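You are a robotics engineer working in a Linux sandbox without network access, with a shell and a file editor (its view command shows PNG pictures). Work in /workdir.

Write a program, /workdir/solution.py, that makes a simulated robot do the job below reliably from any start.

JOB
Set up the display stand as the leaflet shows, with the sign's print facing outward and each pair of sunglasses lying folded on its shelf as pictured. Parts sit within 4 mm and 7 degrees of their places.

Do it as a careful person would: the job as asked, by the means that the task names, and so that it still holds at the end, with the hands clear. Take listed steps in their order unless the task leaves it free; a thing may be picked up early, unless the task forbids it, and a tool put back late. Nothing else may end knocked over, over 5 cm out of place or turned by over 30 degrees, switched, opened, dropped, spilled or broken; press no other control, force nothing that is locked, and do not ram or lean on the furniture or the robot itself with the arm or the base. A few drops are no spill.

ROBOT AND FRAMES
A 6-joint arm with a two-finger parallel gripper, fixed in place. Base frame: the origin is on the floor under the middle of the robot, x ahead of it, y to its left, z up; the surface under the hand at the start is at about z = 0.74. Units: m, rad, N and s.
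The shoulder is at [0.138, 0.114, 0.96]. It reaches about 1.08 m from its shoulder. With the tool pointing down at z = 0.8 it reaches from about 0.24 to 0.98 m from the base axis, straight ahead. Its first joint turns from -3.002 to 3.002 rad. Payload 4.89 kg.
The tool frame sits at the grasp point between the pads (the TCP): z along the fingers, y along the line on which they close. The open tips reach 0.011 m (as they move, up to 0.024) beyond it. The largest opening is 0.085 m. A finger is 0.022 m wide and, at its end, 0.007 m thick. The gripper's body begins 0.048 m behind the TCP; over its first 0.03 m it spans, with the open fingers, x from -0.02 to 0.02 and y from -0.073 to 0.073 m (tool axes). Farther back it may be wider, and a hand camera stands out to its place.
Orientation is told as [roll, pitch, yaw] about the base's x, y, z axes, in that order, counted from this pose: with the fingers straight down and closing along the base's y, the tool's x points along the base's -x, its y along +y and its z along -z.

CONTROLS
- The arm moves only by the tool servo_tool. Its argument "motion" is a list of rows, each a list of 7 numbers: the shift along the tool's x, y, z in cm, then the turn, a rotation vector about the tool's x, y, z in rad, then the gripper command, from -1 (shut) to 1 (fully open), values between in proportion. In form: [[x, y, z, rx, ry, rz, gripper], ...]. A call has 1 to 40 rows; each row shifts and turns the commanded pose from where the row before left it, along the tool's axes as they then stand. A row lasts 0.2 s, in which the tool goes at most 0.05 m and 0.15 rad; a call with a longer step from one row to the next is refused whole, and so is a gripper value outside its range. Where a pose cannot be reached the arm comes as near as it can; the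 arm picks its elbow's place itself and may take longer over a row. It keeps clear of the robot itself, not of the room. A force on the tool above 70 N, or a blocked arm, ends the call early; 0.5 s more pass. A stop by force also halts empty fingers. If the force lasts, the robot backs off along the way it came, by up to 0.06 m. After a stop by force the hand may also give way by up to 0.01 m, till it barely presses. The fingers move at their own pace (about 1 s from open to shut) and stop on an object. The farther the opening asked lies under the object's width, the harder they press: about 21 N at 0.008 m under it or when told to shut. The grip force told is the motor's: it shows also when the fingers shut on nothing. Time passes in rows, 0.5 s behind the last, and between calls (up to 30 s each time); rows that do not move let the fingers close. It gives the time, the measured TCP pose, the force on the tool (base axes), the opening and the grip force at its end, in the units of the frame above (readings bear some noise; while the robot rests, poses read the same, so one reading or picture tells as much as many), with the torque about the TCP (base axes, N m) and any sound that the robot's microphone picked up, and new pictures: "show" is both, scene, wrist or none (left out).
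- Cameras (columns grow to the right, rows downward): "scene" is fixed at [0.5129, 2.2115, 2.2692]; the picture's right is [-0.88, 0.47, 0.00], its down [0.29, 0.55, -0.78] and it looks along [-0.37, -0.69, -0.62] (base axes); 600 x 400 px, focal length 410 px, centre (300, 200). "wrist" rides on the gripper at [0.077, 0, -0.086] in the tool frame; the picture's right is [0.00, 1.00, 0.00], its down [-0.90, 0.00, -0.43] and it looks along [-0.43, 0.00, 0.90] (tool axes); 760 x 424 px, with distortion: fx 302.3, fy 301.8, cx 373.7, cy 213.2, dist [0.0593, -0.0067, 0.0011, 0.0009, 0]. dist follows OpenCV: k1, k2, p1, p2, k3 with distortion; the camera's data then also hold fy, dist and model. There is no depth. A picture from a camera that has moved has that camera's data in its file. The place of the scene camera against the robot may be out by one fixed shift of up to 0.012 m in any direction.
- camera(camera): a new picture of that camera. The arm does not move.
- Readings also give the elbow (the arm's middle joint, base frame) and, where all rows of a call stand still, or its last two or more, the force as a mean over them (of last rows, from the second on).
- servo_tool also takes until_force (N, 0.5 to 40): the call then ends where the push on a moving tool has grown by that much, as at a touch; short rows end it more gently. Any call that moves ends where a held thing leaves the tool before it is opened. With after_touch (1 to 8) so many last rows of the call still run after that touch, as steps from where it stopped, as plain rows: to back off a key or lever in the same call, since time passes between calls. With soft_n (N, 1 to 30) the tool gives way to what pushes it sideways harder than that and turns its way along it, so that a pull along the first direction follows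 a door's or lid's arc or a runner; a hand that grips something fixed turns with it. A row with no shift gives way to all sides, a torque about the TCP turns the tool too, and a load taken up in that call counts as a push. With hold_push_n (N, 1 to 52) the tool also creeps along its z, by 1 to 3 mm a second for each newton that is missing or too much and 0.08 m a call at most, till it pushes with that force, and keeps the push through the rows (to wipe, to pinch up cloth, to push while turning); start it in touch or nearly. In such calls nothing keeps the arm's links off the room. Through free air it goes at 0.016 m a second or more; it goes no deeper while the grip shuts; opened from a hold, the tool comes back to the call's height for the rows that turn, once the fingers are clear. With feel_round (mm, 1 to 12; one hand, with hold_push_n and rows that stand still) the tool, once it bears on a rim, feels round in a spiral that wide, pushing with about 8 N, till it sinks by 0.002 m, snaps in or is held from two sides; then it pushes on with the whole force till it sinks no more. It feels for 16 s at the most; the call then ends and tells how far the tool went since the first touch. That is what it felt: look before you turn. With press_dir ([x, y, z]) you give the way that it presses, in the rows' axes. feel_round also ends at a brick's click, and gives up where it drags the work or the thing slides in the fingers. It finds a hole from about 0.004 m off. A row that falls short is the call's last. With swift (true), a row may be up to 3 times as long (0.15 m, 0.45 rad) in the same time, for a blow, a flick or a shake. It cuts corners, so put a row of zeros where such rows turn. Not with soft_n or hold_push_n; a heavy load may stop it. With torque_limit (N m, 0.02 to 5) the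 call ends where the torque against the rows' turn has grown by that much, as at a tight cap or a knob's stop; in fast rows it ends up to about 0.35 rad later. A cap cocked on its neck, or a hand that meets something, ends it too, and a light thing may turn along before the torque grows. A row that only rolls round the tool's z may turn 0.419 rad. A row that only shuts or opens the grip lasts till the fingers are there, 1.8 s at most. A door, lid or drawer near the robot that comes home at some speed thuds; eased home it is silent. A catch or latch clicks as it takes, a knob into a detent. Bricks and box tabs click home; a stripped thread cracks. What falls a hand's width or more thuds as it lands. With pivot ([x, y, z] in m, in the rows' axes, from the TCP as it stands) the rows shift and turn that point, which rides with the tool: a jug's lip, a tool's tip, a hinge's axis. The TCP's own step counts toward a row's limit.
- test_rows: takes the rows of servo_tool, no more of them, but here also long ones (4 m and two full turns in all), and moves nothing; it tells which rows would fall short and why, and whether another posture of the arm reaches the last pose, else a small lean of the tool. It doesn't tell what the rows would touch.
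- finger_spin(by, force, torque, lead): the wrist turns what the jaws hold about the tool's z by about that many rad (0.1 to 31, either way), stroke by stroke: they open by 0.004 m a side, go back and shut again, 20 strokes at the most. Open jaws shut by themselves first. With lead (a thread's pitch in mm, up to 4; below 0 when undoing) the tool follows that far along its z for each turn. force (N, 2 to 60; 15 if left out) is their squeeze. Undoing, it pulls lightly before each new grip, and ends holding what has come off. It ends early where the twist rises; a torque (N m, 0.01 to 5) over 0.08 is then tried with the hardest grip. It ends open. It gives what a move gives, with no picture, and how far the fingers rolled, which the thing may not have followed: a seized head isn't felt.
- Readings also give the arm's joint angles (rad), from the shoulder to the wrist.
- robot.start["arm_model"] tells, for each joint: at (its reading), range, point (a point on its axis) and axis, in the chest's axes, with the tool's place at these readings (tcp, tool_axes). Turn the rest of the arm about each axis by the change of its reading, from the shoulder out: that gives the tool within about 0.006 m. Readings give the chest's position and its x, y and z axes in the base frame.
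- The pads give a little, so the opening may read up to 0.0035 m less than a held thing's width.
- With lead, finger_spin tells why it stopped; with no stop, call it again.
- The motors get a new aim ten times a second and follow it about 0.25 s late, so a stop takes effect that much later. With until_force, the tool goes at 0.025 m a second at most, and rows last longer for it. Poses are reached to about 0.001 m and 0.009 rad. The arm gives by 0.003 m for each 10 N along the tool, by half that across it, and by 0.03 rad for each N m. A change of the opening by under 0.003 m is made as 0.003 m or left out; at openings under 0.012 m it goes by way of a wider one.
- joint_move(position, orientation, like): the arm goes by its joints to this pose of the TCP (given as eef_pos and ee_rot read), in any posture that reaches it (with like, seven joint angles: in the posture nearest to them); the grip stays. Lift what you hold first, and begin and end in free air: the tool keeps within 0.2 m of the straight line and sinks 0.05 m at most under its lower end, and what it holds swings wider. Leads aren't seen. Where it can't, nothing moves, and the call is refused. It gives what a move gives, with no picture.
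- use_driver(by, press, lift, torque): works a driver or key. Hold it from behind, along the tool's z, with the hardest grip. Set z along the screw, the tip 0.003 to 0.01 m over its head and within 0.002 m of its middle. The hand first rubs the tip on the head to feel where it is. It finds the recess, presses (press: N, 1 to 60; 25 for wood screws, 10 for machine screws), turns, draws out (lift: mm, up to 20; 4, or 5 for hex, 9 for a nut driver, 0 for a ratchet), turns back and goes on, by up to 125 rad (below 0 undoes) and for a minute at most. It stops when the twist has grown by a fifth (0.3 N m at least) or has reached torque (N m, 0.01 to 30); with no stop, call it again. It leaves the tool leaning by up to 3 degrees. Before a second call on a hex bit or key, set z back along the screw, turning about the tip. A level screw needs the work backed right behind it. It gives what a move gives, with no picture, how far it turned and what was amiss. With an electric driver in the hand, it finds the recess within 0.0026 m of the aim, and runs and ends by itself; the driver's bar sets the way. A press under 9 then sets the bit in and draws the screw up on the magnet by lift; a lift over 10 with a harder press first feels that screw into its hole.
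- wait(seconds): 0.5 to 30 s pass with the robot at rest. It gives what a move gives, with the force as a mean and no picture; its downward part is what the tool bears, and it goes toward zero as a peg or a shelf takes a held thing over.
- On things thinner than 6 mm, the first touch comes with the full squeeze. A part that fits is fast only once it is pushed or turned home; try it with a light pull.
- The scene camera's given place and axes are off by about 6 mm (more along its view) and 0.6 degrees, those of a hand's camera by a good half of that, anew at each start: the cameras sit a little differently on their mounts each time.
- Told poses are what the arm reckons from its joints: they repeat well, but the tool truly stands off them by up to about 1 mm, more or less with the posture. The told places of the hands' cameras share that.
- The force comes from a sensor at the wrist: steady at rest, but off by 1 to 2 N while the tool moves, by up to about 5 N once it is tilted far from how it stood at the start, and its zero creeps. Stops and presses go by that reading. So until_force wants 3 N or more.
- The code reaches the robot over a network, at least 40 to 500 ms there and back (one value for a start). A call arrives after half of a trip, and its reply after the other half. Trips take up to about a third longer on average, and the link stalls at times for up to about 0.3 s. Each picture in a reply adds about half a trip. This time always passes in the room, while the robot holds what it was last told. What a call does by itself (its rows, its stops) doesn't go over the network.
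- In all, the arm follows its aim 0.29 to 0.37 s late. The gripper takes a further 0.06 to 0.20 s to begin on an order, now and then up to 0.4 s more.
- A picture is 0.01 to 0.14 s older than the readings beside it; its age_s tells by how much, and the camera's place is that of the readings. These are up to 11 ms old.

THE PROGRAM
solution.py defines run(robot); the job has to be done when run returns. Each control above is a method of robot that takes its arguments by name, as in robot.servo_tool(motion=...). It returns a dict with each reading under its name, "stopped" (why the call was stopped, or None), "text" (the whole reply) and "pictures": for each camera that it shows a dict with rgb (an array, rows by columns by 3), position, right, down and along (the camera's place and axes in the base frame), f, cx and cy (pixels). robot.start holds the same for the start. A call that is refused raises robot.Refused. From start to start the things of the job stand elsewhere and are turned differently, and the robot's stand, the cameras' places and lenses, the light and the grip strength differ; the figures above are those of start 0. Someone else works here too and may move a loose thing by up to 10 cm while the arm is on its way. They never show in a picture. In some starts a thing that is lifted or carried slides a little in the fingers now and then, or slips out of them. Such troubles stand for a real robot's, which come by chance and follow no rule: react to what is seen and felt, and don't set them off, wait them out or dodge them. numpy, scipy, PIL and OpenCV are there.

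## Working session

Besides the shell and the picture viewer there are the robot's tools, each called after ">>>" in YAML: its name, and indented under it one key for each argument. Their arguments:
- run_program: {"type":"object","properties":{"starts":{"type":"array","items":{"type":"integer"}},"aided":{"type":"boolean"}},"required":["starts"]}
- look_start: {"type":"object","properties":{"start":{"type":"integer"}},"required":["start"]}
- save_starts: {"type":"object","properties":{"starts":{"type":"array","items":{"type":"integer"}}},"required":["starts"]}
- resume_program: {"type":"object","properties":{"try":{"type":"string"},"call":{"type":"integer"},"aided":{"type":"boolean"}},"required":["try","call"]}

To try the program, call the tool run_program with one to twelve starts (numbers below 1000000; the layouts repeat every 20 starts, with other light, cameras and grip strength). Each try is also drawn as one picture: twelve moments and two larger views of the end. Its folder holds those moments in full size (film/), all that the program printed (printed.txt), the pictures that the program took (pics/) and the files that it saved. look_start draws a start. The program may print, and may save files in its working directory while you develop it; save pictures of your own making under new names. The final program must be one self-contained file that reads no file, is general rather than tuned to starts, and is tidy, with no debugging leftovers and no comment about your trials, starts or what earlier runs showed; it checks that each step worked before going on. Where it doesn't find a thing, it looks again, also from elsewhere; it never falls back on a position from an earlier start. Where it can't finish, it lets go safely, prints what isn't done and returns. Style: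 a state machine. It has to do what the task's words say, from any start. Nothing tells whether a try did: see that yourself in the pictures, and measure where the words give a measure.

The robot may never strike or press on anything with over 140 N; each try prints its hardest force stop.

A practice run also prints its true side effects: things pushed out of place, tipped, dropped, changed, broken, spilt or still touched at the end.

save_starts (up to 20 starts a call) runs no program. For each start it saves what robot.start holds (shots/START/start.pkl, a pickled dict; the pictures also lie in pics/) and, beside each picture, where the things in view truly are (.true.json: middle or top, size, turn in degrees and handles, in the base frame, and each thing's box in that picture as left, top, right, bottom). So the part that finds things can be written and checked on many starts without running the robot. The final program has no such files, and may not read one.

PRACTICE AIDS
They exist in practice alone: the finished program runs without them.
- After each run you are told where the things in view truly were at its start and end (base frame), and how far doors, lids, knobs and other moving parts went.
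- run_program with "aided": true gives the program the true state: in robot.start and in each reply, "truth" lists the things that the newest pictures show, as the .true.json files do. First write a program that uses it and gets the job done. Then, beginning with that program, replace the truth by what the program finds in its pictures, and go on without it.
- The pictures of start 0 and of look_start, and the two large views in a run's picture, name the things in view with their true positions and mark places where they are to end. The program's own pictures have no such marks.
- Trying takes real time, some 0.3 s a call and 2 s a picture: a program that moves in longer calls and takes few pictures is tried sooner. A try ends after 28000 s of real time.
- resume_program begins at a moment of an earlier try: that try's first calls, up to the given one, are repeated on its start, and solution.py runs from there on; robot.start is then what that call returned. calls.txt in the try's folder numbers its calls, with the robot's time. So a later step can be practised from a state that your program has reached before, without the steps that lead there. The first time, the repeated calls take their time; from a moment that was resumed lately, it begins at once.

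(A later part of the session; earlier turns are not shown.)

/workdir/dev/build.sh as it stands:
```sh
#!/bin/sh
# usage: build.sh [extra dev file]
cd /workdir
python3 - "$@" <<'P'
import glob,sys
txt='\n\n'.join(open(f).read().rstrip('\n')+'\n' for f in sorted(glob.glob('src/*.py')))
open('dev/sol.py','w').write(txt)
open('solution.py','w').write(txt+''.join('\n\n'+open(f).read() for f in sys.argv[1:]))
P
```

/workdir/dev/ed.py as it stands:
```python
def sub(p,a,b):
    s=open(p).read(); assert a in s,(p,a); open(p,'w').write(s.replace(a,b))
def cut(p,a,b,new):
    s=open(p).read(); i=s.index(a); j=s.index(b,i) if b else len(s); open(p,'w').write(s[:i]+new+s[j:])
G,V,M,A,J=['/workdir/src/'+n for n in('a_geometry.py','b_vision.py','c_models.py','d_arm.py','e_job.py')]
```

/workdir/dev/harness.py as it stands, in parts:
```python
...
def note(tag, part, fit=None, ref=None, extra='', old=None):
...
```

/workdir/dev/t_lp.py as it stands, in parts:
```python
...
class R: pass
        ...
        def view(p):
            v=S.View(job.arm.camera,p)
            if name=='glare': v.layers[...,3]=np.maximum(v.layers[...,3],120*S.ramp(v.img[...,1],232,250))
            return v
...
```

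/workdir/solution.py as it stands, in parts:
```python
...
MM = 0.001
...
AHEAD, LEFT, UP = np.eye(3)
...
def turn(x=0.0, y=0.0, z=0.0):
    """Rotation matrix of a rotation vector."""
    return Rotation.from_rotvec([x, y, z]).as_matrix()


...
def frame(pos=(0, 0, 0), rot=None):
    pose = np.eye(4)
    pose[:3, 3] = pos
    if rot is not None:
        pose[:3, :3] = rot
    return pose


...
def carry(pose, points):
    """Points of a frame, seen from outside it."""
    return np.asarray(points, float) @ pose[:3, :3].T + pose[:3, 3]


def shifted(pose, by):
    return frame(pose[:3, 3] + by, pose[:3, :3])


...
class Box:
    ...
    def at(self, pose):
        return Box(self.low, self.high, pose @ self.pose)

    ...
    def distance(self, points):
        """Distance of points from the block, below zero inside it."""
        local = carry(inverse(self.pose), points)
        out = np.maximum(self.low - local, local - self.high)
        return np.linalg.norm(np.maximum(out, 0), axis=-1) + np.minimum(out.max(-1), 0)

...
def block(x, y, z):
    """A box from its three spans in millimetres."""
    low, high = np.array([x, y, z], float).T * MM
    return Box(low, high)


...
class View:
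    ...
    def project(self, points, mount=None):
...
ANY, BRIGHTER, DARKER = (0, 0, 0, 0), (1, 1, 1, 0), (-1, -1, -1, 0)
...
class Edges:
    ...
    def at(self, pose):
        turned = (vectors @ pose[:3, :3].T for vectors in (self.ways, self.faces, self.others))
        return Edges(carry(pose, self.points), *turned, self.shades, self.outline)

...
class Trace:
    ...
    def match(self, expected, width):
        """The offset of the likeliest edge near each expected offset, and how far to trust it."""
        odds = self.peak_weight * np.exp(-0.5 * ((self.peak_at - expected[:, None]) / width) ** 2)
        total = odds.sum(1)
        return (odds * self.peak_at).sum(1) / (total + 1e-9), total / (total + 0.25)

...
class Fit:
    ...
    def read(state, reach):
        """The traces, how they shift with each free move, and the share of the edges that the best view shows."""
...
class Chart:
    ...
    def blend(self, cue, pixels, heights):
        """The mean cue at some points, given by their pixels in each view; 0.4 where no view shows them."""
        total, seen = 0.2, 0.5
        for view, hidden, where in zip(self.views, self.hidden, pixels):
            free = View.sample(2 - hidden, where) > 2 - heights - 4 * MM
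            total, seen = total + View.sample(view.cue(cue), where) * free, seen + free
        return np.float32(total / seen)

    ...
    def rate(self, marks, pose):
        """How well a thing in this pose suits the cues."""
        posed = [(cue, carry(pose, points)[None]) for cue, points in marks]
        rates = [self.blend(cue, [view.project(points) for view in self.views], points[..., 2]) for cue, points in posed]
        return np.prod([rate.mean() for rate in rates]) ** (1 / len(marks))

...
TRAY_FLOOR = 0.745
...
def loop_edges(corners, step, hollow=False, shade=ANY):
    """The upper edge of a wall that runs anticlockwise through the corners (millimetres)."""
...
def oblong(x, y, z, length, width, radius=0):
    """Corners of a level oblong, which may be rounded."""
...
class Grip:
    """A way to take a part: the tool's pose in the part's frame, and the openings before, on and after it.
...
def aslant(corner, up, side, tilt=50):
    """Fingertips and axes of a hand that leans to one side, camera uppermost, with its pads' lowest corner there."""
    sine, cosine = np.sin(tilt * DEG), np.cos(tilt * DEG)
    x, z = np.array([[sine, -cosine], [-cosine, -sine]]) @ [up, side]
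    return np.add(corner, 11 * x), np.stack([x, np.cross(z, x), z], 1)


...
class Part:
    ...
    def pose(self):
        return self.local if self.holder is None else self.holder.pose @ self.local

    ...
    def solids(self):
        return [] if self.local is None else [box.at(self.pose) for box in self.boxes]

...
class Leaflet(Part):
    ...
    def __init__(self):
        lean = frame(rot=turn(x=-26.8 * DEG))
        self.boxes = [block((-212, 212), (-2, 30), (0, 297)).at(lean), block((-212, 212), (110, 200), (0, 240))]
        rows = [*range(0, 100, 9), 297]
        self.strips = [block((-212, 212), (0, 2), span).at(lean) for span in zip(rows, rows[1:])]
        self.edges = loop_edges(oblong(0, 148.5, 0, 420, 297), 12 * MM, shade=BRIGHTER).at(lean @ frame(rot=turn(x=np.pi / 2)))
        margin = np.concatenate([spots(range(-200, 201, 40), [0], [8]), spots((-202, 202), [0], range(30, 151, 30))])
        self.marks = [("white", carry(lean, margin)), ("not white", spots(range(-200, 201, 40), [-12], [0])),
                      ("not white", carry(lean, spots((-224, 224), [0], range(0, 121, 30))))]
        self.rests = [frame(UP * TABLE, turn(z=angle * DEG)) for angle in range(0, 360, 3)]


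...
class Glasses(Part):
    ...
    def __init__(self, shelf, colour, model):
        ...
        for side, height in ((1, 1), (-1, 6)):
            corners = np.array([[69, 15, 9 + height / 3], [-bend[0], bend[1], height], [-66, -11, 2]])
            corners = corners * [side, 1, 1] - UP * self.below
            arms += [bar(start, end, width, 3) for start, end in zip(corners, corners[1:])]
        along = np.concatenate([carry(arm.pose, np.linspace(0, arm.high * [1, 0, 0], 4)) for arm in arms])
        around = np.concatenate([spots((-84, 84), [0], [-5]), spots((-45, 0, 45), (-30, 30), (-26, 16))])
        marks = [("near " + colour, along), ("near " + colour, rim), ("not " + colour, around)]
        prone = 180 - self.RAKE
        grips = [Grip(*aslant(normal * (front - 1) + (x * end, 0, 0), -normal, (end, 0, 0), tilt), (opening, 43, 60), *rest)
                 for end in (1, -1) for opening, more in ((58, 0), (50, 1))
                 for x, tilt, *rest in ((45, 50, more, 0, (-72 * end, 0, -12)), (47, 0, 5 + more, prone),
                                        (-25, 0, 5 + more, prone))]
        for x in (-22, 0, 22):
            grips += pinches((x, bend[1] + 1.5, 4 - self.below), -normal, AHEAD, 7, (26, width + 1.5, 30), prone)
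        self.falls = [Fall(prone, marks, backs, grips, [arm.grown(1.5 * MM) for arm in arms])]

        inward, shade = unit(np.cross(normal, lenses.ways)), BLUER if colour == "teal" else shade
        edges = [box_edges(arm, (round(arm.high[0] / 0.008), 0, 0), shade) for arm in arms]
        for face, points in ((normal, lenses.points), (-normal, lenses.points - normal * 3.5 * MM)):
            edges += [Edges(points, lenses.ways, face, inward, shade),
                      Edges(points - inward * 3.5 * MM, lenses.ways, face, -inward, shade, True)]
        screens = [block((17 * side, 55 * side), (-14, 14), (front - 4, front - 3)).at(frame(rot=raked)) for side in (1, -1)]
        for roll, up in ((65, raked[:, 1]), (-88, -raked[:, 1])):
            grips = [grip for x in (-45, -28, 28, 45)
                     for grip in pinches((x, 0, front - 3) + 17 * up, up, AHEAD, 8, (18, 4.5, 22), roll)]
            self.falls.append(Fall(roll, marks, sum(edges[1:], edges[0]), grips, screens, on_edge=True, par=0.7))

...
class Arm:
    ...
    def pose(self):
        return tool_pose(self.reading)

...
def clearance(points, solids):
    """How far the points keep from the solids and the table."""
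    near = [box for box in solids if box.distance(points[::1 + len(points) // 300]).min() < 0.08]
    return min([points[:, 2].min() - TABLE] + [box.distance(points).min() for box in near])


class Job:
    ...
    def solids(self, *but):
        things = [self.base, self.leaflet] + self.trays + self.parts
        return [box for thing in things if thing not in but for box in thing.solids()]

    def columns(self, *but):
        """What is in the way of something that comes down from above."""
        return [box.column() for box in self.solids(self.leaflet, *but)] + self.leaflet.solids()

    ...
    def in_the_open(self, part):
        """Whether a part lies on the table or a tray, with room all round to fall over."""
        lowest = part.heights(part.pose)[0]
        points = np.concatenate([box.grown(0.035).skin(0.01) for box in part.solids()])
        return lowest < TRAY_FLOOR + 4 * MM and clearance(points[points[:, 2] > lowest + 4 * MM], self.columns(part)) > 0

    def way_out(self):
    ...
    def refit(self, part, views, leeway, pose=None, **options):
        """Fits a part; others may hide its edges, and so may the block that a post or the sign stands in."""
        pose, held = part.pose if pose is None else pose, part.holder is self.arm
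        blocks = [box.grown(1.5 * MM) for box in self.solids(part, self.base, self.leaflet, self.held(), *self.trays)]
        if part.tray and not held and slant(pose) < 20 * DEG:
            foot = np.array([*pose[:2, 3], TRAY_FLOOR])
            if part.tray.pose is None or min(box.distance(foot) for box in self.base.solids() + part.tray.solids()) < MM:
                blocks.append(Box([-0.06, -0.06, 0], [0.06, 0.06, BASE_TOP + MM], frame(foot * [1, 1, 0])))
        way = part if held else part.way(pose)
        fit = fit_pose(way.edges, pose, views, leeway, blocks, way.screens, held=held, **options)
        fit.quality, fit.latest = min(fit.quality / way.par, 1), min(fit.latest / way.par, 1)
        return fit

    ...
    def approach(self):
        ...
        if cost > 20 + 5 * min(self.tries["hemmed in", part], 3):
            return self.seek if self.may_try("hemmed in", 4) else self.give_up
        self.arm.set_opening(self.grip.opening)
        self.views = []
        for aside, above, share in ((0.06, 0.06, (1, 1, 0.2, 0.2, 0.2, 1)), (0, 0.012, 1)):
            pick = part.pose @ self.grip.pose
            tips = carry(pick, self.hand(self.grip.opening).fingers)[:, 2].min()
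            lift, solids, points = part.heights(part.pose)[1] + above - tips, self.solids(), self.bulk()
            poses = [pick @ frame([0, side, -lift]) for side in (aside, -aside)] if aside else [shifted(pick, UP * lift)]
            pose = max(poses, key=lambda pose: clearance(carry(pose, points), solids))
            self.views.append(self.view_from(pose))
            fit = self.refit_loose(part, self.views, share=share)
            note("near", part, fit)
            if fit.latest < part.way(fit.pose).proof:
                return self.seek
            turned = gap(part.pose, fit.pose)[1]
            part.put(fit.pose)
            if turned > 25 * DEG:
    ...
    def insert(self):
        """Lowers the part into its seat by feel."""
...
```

```bash
cd /workdir; cat src/b_vision.py; awk 'length>120 {print FILENAME": "FNR": "length}' src/*.py; python3 -m pyflakes --version; python3 -m pycodestyle --version
```

```text
# ---------------------------------------------------------------- pictures

class Camera:
    """What is learnt about the hand's camera: its seat on the hand and its colour cast."""

    def __init__(self):
        self.mount = CAMERA_MOUNT
        self.cast = np.zeros(2)
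        self.level = 135.0

    def balance(self, views):
        """Takes the table top, the commonest near-grey that is not warm, as neutral."""
        tint = np.concatenate([view.tint()[::4, ::4][view.img[::4, ::4].min(2) > 60] for view in views])
        counts, edges = np.histogramdd(tint, bins=40, range=[(-0.3, 0.1), (-0.25, 0.2)])
        peak = np.unravel_index(cv2.GaussianBlur(counts, (0, 0), 1.5).argmax(), counts.shape)
        self.cast = np.array([(edge[i] + edge[i + 1]) / 2 for edge, i in zip(edges, peak)])
        for view in views:
            view.cues.clear()


def yellowness(img):
    """Near 0.8 on brass in any light, and the glints: small white or pale yellow patches next to brass."""
    red, green, blue = np.moveaxis(img, 2, 0)
    warm = 0.7 * red + 0.3 * green
    share = (warm - blue) / (warm + 12)
    beside, glints = cv2.dilate(share, np.ones((5, 5))) > 0.62, np.zeros_like(share)
    for glare in (green > 215, (green > 140) & (green > 0.91 * red) & (blue < 0.75 * green)):
        _, labels, stats, _ = cv2.connectedComponentsWithStats(glare.astype(np.uint8))
        on_brass = np.bincount(labels[beside], minlength=len(stats)) > 2
        glints[(on_brass & (stats[:, cv2.CC_STAT_AREA] < 1500))[labels]] = 1
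    glints = np.minimum(1.6 * cv2.GaussianBlur(glints, (0, 0), 0.8), 1)
    return share + np.maximum(0.75 - share, 0) * glints, glints


class View:
    """A picture of the hand's camera with the pose that it was taken from."""

    def __init__(self, camera, reply, load=()):
        picture = reply["pictures"]["wrist"]
        self.camera = camera
        self.tool = tool_pose(reply)
        img = cv2.GaussianBlur(np.asarray(picture["rgb"], np.float32), (0, 0), 0.7)
        yellow, self.glints = yellowness(img)
        self.layers = np.dstack([img, 160 * yellow])
        self.img = self.layers[..., :3]
        self.focal = np.array([picture["f"], picture.get("fy", picture["f"])])
        self.centre = np.array([picture["cx"], picture["cy"]])
        self.dist = np.array(picture.get("dist", np.zeros(5)), float)
        self.size = np.array(self.img.shape[1::-1])
        self.opening = min(reply["grip_width"], MAX_OPENING)
        self.hand = [box.at(self.tool) for box in finger_boxes(self.opening)]
        self.load = [box.at(self.tool) for box in load]
        self.cues = {}

    @property
    def eye(self):
        return carry(self.tool, self.camera.mount[:3, 3])

    def project(self, points, mount=None):
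        local = carry(inverse(self.tool @ (self.camera.mount if mount is None else mount)), points)
        depth = np.maximum(local[..., 2], 1e-3)
        x, y = np.clip(local[..., 0] / depth, -2, 2), np.clip(local[..., 1] / depth, -2, 2)
        k1, k2, p1, p2, k3 = self.dist
        r2 = x * x + y * y
        gain = 1 + r2 * (k1 + r2 * (k2 + r2 * k3))
        bent = [x * gain + 2 * p1 * x * y + p2 * (r2 + 2 * x * x), y * gain + p1 * (r2 + 2 * y * y) + 2 * p2 * x * y]
        return np.stack(bent, -1) * self.focal + self.centre

    def sees(self, points, blocks=()):
        """Whether each point lies in the picture and behind neither the hand nor one of the blocks."""
        pixels = self.project(points)
        seen = ((pixels > 4) & (pixels < self.size - 5)).all(-1)
        for box in [box.grown(0.7 * MM) for box in self.hand] + list(blocks):
            seen &= ~box.hides(self.eye, points)
        return seen

    @staticmethod
    def sample(image, pixels):
        return cv2.remap(image, pixels.astype(np.float32, copy=False), None, cv2.INTER_LINEAR)

    def tint(self):
        logs = np.log(self.img + 6)
        return logs[..., [0, 2]] - logs[..., 1:2]

    def cover(self, boxes):
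        """For each pixel, the height up to which it is accounted for by the hand or by one of (height, box)."""
        heights = np.zeros(self.img.shape[:2], np.float32)
        for height, box in sorted(boxes, key=lambda pair: pair[0]) + [(2, box) for box in self.hand + self.load]:
            pixels = self.project(box.grown(2 * MM).skin(0.015))
            pixels = pixels[(np.abs(pixels - self.centre) < 2 * self.focal).all(1)]
            if len(pixels):
                cv2.fillConvexPoly(heights, cv2.convexHull(pixels.astype(np.int32)), float(height))
        return heights

    def cue(self, name):
        """How much each pixel looks like the named stuff, from 0 to 1; "not ..." gives the rest."""
        if name.startswith("not "):
            return 1 - self.cue(name[4:])
        if not self.cues:
            self._find_cues()
        return self.cues[name]

    def _find_cues(self):
        red, blue = np.moveaxis(self.tint() - self.camera.cast, 2, 0)
        grey = self.img.mean(2)
        table = (np.abs(red) < 0.04) & (np.abs(blue) < 0.06) & (grey > 60) & (grey < 200)
        level = np.percentile(grey[table], 70) if table.mean() > 0.03 else self.camera.level
        light, brightest = grey / level, self.img.max(2) / level
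        cues = {
            "dark": ramp(brightest, 0.62, 0.42),
            "black": ramp(cv2.erode(brightest, np.ones((4, 4), np.uint8)), 0.75, 0.5),
            "white": ramp(light, 1.12, 1.28) * ramp(red - blue, 0.23, 0.15),
            "walnut": ramp(red, 0.12, 0.2) * ramp(light, 1.25, 1.05) * ramp(blue, -0.8, -0.6),
            "yellow": np.maximum(ramp(blue, -0.55, -0.85) * ramp(red, 0.0, 0.1), self.glints),
            "pink": ramp(red, 0.2, 0.32) * ramp(blue + 0.2 * red, 0.02, 0.12) * ramp(brightest, 0.6, 0.8),
            "teal": ramp(red, -0.2, -0.45),
            "print": ramp(cv2.morphologyEx(np.log(grey + 10), cv2.MORPH_TOPHAT, np.ones((9, 9), np.uint8)), 0.1, 0.4),
        }
        cues.update({"near " + name: cv2.dilate(cues[name], np.ones((5, 5))) for name in ("yellow", "teal", "pink")})
        cues["table"] = ramp(np.hypot(1.6 * red, blue), 0.12, 0.07) * ramp(grey, 35, 55) * (1 - cues["white"])
        self.cues = {name: cue.astype(np.float32) for name, cue in cues.items()}


# ---------------------------------------------------------------- fitting outlines

ANY, BRIGHTER, DARKER = (0, 0, 0, 0), (1, 1, 1, 0), (-1, -1, -1, 0)
YELLOWER, BLUER, WHITER = (0, 0, 0, 1), (0, 0, 0, -1), (1, 1, 1, -2)


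class Edges:
    """Points on a thing's edges, each with the edge's way, the two faces that meet there and its shade.

    The shade is the red, green, blue and yellowness by which the thing differs from what lies beyond the edge.
    An outline edge counts only where the thing ends against the background, any other while its first face shows.
    """

    FIELDS = ("points", "ways", "faces", "others", "shades", "outline")

    def __init__(self, points, ways, faces, others, shades=ANY, outline=False):
        self.points = np.asarray(points, float)
        self.ways, self.faces, self.others, self.shades = (
            np.broadcast_to(unit(np.asarray(v, float)), (len(points), np.shape(v)[-1]))
            for v in (ways, faces, others, shades))
        self.outline = np.broadcast_to(outline, len(self.points))

    def __add__(self, other):
        return Edges(*(np.concatenate([getattr(self, f), getattr(other, f)]) for f in self.FIELDS))

    def at(self, pose):
        turned = (vectors @ pose[:3, :3].T for vectors in (self.ways, self.faces, self.others))
        return Edges(carry(pose, self.points), *turned, self.shades, self.outline)

    def only(self, keep):
        return Edges(*(getattr(self, f)[keep] for f in self.FIELDS))


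class Trace:
    """The contrast that one view shows across each visible edge point of a posed thing.

    Offsets count in pixels, or close up in the grain of the models.
    """

    STEP = 0.5
    GRAIN = 0.5 * MM

    def __init__(self, view, edges, pose, blocks, reach):
        rot = pose[:3, :3]
        points = carry(pose, edges.points)
        sight = unit(view.eye - points)
        first, second = ((sight * (normals @ rot.T)).sum(1) for normals in (edges.faces, edges.others))
        keep = np.where(edges.outline, first * second < 0, first > 0.1)
        keep &= np.abs((sight * (edges.ways @ rot.T)).sum(1)) < 0.985
        self.in_front = int(keep.sum())
        keep[keep] = view.sees(points[keep], blocks)
        self.view, self.edges, self.points = view, edges.only(keep), points[keep]
        self.count = len(self.points)
        if not self.count:
            return
        self.pixels = view.project(self.points)
        along = unit(view.project(self.points + self.edges.ways @ rot.T * 1e-4) - self.pixels)
        outward = np.where(self.edges.outline[:, None], self.edges.faces + self.edges.others, self.edges.others)
        outward = view.project(self.points + outward @ rot.T * 1e-4) - self.pixels
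        self.across = along[:, ::-1] * [1, -1]
        self.across *= np.where((self.across * outward).sum(1) < 0, -1, 1)[:, None]
        self.scale = np.maximum(1, self.GRAIN * view.focal[0] / np.linalg.norm(self.points - view.eye, axis=1))
        self._read(along, reach)

    def _read(self, along, reach):
        steps = np.arange(-reach - 1, reach + 1.01, self.STEP)
        line = self.pixels[:, None] + steps[:, None] * (self.across * self.scale[:, None])[:, None]
        colour = np.mean([self.view.sample(self.view.layers, line + k * along[:, None]) for k in (-1.5, 0, 1.5)], 0)
        drop = colour[:, :-2] - colour[:, 2:]
        shades = self.edges.shades[:, None]
        size = np.where(shades.any(2), np.maximum((drop * shades).sum(2), 0), np.linalg.norm(drop[..., :3], axis=2))
        size /= np.sqrt(3)
        strongest = cv2.dilate(size, np.ones((1, 13), np.uint8))
        self.steps = steps[1:-1]
        before, after = np.roll(size, 1, 1), np.roll(size, -1, 1)
        peaks = (size > before) & (size >= after)
        peaks[:, [0, -1]] = False
        self.peak_weight = ramp(size, 1.5, 9) * (size / (strongest + 1e-6)) ** 2 * peaks
        self.peak_rank = self.peak_weight * (0.7 + 0.3 * ramp(size, 9, 30))
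        self.peak_at = self.steps + self.STEP * peaks * (after - before) / (2 * (2 * size - before - after) + 1e-9)

    def offsets(self, points, mount=None):
        """How far across the edges these points show from the traced ones."""
        return ((self.view.project(points, mount) - self.pixels) * self.across).sum(1) / self.scale

    def slopes(self, moves):
        return np.stack([self.offsets(self.points + move * 1e-4) for move in moves], 1) / 1e-4

    def match(self, expected, width):
        """The offset of the likeliest edge near each expected offset, and how far to trust it."""
        odds = self.peak_weight * np.exp(-0.5 * ((self.peak_at - expected[:, None]) / width) ** 2)
        total = odds.sum(1)
        return (odds * self.peak_at).sum(1) / (total + 1e-9), total / (total + 0.25)

    def hits(self):
        return (self.peak_weight * (np.abs(self.peak_at) < 1.2)).max(1) > 0.3


class Fit:
    """A pose with the share of its edges that the views confirm, all and the last alone, and the share they show."""

    def __init__(self, pose, quality=0.0, latest=0.0, shown=0.0):
        self.pose, self.quality, self.latest, self.shown = pose, quality, latest, shown


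def best_shift(traces, slopes, rng):
    """Searches the moves, in units of their leeway, for the one that lays most edges on peaks of contrast."""
    peaks = np.concatenate([trace.peak_rank for trace in traces]).astype(np.float32)
    steps, rows = traces[0].steps, np.arange(len(peaks))
    mean, spread = np.zeros(slopes.shape[1]), np.eye(slopes.shape[1])
    for blur in (5, 4, 3, 2, 1.5):
        smooth = np.max([np.roll(peaks, k, 1) * np.float32(np.exp(-0.5 * (k / blur) ** 2)) for k in range(-10, 11)], 0)
        tries = rng.multivariate_normal(mean, spread, 500)
        tries[0] = mean
        index = np.clip(np.rint((tries @ slopes.T - steps[0]) / Trace.STEP), 0, len(steps) - 1).astype(int)
        scores = smooth[rows, index].mean(1) * np.exp(-0.015 * (tries ** 2).sum(1))
        elite = tries[np.argsort(-scores)[:20]]
        mean = elite[:5].mean(0)
        spread = np.atleast_2d(np.cov(elite.T)) * 1.5 + 1e-4 * np.eye(len(mean))
    return mean


def fit_pose(edges, pose, views, leeway, blocks=(), own=(), axes=np.eye(3), about=None, held=False):
    """Moves a pose onto the pictures' edges.

    The leeway is three shifts (mm) and three turns (degrees) in the given axes. Blocks stand in the room and may
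    hide edges; so may the thing's own boxes, which move with it, and the hand's load, unless the thing is held.
    """
    leeway = np.array(leeway) * np.repeat([MM, DEG], 3)
    free = np.nonzero(leeway)[0]
    about = pose[:3, 3] if about is None else about

    def posed(state):
        step = np.zeros(6)
        step[free] = state * leeway[free]
        return shifted(swung(pose, about, axes @ step[3:]), axes @ step[:3])

    def read(state, reach):
        """The traces, how they shift with each free move, and the share of the edges that the best view shows."""
        now = posed(state)
        hiding = [*blocks, *(box.at(now) for box in own)]
        traces = [Trace(view, edges, now, hiding + ([] if held else view.load), reach) for view in views]
        shown = max(trace.count / max(trace.in_front, 1) for trace in traces)
        traces = [trace for trace in traces if trace.count]
        slopes = [trace.slopes([axes[:, i] if i < 3 else np.cross(axes[:, i - 3], trace.points - about)
                                for i in free]) * leeway[free] for trace in traces]
        return traces if sum(trace.count for trace in traces) >= 12 else [], slopes, shown

    def settle(state):
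        for widths, reach in (((2, 1.5, 1, 1), 8), ((1, 0.8, 0.7, 0.7), 5), ((), 5)):
            traces, slopes, shown = read(state, reach)
            if not traces:
                return Fit(pose)
            every, step = np.concatenate(slopes), np.zeros(len(free))
            for width in widths:
                found, trust = np.concatenate([trace.match(s @ step, width) for trace, s in zip(traces, slopes)], 1)
                weighted = every.T * trust * min(1, 40 / len(every))
                stiffness = weighted @ every / 0.25 + np.eye(len(free))
                step = np.linalg.solve(stiffness, weighted @ found / 0.25 - state)
            state = state + step
        hits = [trace.hits() for trace in traces]
        return Fit(posed(state), np.concatenate(hits).mean(), hits[-1].mean() * (traces[-1].view is views[-1]), shown)

    start = np.zeros(len(free))
    traces, slopes, _ = read(start, 30)
    if not traces:
        return Fit(pose)
    near, far = settle(start), settle(best_shift(traces, np.concatenate(slopes), np.random.default_rng(0)))
    return far if far.quality > near.quality else near


def calibrate(camera, edges, views, poses):
    """Finds the camera's seat from views of one level thing, each with its own fit; gives the thing's Fit."""
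    start, first = camera.mount, frame(poses[-1][:3, 3], turn(z=heading(poses[-1][:, 0])))
    state = np.zeros(10)
    doubt = np.repeat([8 * MM, 0.8 * DEG], 3)

    def unpack(x):
        return start @ frame(x[:3], turn(*x[3:6])), frame(first[:3, 3] + x[6:9], turn(z=x[9]) @ first[:3, :3])

    for width in (1.5, 1.5, 1, 0.7):
        traces = [trace for trace in (Trace(v, edges, p, (), 6) for v, p in zip(views, poses)) if trace.count]
        matches = [trace.match(np.zeros(trace.count), width) for trace in traces]

        def misses(x):
            mount, pose = unpack(x)
            return np.concatenate([x[:6] / doubt] + [
                np.sqrt(trust) * (trace.offsets(carry(pose, trace.edges.points), mount) - found)
                for trace, (found, trust) in zip(traces, matches)])

        state = least_squares(misses, state, x_scale=1e-3, loss="soft_l1").x
        camera.mount, pose = unpack(state)
        poses = [pose] * len(views)
    traces = [Trace(view, edges, pose, (), 5) for view in views]
    return Fit(pose, min(trace.hits().mean() for trace in traces if trace.count))


# ---------------------------------------------------------------- searching for things

class Chart:
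    """A patch of the room seen from above: the views' cues, laid onto level planes."""

    def __init__(self, views, middle, radius, cell):
        self.views, self.middle, self.radius, self.cell = views, middle, radius, cell
        self.pad = int(0.25 / cell)
        self.size = 2 * int(radius / cell) + 1
        steps = (np.arange(self.size + 2 * self.pad) - self.size // 2 - self.pad) * cell
        self.xs, self.ys = middle[0] + steps, middle[1] + steps
        self.index = np.stack(np.meshgrid(*[np.arange(len(steps)) / 4] * 2), -1).astype(np.float32)
        self.ignore(())

    def covers(self, pose, margin=0.0):
        return np.abs(pose[:2, 3] - self.middle[:2]).max() < self.radius + margin

    def ignore(self, boxes):
        """Leaves out the pixels that boxes account for, each of (height, box) on the planes under its height."""
        self.hidden = [view.cover(boxes) for view in self.views]
        self.layers = {}

    def blend(self, cue, pixels, heights):
        """The mean cue at some points, given by their pixels in each view; 0.4 where no view shows them."""
        total, seen = 0.2, 0.5
        for view, hidden, where in zip(self.views, self.hidden, pixels):
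            free = View.sample(2 - hidden, where) > 2 - heights - 4 * MM
            total, seen = total + View.sample(view.cue(cue), where) * free, seen + free
        return np.float32(total / seen)

    def layer(self, cue, level):
        """The cue on the plane at so many cells' height."""
        if (cue, level) not in self.layers:
            x, y = np.meshgrid(self.xs[::4], self.ys[::4], indexing="ij")
            plane = np.stack([x, y, np.full_like(x, level * self.cell)], -1)
            pixels = (View.sample(view.project(plane).astype(np.float32), self.index) for view in self.views)
            self.layers[cue, level] = self.blend(cue, pixels, level * self.cell)
        return self.layers[cue, level]

    def rate(self, marks, pose):
        """How well a thing in this pose suits the cues."""
        posed = [(cue, carry(pose, points)[None]) for cue, points in marks]
        rates = [self.blend(cue, [view.project(points) for view in self.views], points[..., 2]) for cue, points in posed]
        return np.prod([rate.mean() for rate in rates]) ** (1 / len(marks))

    def clearings(self, height):
        """Places on the bare table, and how far it is bare round each."""
        bare = self.layer("table", round(height / self.cell)) > 0.65
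        room = cv2.distanceTransform(bare.astype(np.uint8), cv2.DIST_L2, 5)[::4, ::4] * self.cell
        i, j = np.nonzero(room)
        return np.stack([self.xs[4 * i], self.ys[4 * j], np.full(len(i), height)], 1), room[i, j]

    def score(self, marks, pose):
        """For each cell, how well a thing of this height and turn would suit the cues there."""
        result = np.ones((self.size, self.size), np.float32)
        for cue, points in marks:
            total = np.zeros_like(result)
            spots = carry(pose, points) / self.cell
            for (i, j), level in zip(np.rint(spots[:, :2]).astype(int) + self.pad, np.rint(spots[:, 2] / 2) * 2):
                total += self.layer(cue, level)[i:i + self.size, j:j + self.size]
            result *= total / len(points)
        return result ** (1 / len(marks))

    def search(self, marks, rests, count):
        """The best few places for a thing that lies in one of the given rests: [(score, pose)]."""
        best, which = np.zeros((self.size, self.size), np.float32), np.zeros((self.size, self.size), int)
        for number, rest in enumerate(rests):
            score = self.score(marks, rest)
            which[score > best] = number
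            best = np.maximum(best, score)
        found, apart = [], int(0.015 / self.cell)
        for _ in range(count):
            i, j = np.unravel_index(best.argmax(), best.shape)
            place = [self.xs[i + self.pad], self.ys[j + self.pad], 0]
            found.append((float(best[i, j]), shifted(rests[which[i, j]], place)))
            best[max(i - apart, 0):i + apart + 1, max(j - apart, 0):j + apart + 1] = 0
        return found
src/b_vision.py: 363: 121
src/c_models.py: 217: 127
src/c_models.py: 449: 124
src/c_models.py: 462: 125
src/e_job.py: 158: 121
src/e_job.py: 249: 121
src/e_job.py: 536: 121
src/e_job.py: 671: 127
src/e_job.py: 677: 128
python3.13: No module named pyflakes
python3.13: No module named pycodestyle
```

```bash
cd /workdir && python3 - <<'E'
import sys; sys.path.insert(0,'dev')
from ed import *
sub(V,'''        posed = [(cue, carry(pose, points)[None]) for cue, points in marks]
        rates = [self.blend(cue, [view.project(points) for view in self.views], points[..., 2]) for cue, points in posed]
        return np.prod([rate.mean() for rate in rates]) ** (1 / len(marks))
''','''        result = 1.0
        for cue, points in marks:
            points = carry(pose, points)[None]
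            result *= self.blend(cue, [view.project(points) for view in self.views], points[..., 2]).mean()
        return result ** (1 / len(marks))
''')
sub(M,'''        self.edges = loop_edges(oblong(0, 148.5, 0, 420, 297), 12 * MM, shade=BRIGHTER).at(lean @ frame(rot=turn(x=np.pi / 2)))
''','''        page = loop_edges(oblong(0, 148.5, 0, 420, 297), 12 * MM, shade=BRIGHTER)
        self.edges = page.at(lean @ frame(rot=turn(x=np.pi / 2)))
''')
sub(M,'''        grips = [Grip(*aslant(normal * (front - 1) + (x * end, 0, 0), -normal, (end, 0, 0), tilt), (opening, 43, 60), *rest)
''','''        face = normal * (front - 1)
        grips = [Grip(*aslant(face + (x * end, 0, 0), -normal, (end, 0, 0), tilt), (opening, 43, 60), *rest)
''')
sub(M,'''        screens = [block((17 * side, 55 * side), (-14, 14), (front - 4, front - 3)).at(frame(rot=raked)) for side in (1, -1)]
''','''        screens = [block((17 * side, 55 * side), (-14, 14), (front - 4, front - 3)).at(frame(rot=raked))
                   for side in (1, -1)]
''')
sub(J,'''        return lowest < TRAY_FLOOR + 4 * MM and clearance(points[points[:, 2] > lowest + 4 * MM], self.columns(part)) > 0
''','''        points = points[points[:, 2] > lowest + 4 * MM]
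        return lowest < TRAY_FLOOR + 4 * MM and clearance(points, self.columns(part)) > 0
''')
sub(J,'''            foot = np.array([*pose[:2, 3], TRAY_FLOOR])
            if part.tray.pose is None or min(box.distance(foot) for box in self.base.solids() + part.tray.solids()) < MM:
''','''            foot, grounds = np.array([*pose[:2, 3], TRAY_FLOOR]), self.base.solids() + part.tray.solids()
            if part.tray.pose is None or min(box.distance(foot) for box in grounds) < MM:
''')
sub(J,'''            poses = [pick @ frame([0, side, -lift]) for side in (aside, -aside)] if aside else [shifted(pick, UP * lift)]
''','''            beside = [pick @ frame([0, side, -lift]) for side in (aside, -aside)]
            poses = beside if aside else [shifted(pick, UP * lift)]
''')
E
cat > dev/final.py <<'E'
"""final.py - builds solution.py without the practice notes and checks it"""
import glob,re,ast,builtins
txt='\n\n'.join(open(f).read().rstrip('\n')+'\n' for f in sorted(glob.glob('/workdir/src/*.py')))
txt=''.join(l for l in txt.splitlines(True) if not re.match(r'\s*note\(',l))
assert 'note(' not in txt
tree=ast.parse(txt)
for n,l in enumerate(txt.split('\n'),1):
    if len(l)>120 or l!=l.rstrip(): print('long/trailing',n,l)
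loads={n.id for n in ast.walk(tree) if isinstance(n,ast.Name) and isinstance(n.ctx,ast.Load)}|{n.attr for n in ast.walk(tree) if isinstance(n,ast.Attribute) and isinstance(n.ctx,ast.Load)}
for n in ast.walk(tree):
    if isinstance(n,(ast.FunctionDef,ast.ClassDef)) and n.name not in loads and not n.name.startswith('__') and n.name!='run': print('unused',n.name)
    if isinstance(n,ast.Attribute) and isinstance(n.ctx,ast.Store) and n.attr not in loads: print('unused attr',n.attr,n.lineno)
    if isinstance(n,ast.FunctionDef):
        L={m.id for m in ast.walk(n) if isinstance(m,ast.Name) and isinstance(m.ctx,ast.Load)}
        for m in ast.walk(n):
            if isinstance(m,ast.Name) and isinstance(m.ctx,ast.Store) and m.id not in L and m.id!='_': print('unused local',m.id,m.lineno)
for n in tree.body:
    if isinstance(n,ast.Assign):
        for m in ast.walk(n):
            if isinstance(m,ast.Name) and isinstance(m.ctx,ast.Store) and m.id not in loads: print('unused const',m.id)
open('/workdir/solution.py','w').write(txt);print(txt.count('\n'),'lines')
E
python3 dev/final.py; dev/build.sh dev/harness.py
```

```text
1923 lines
```

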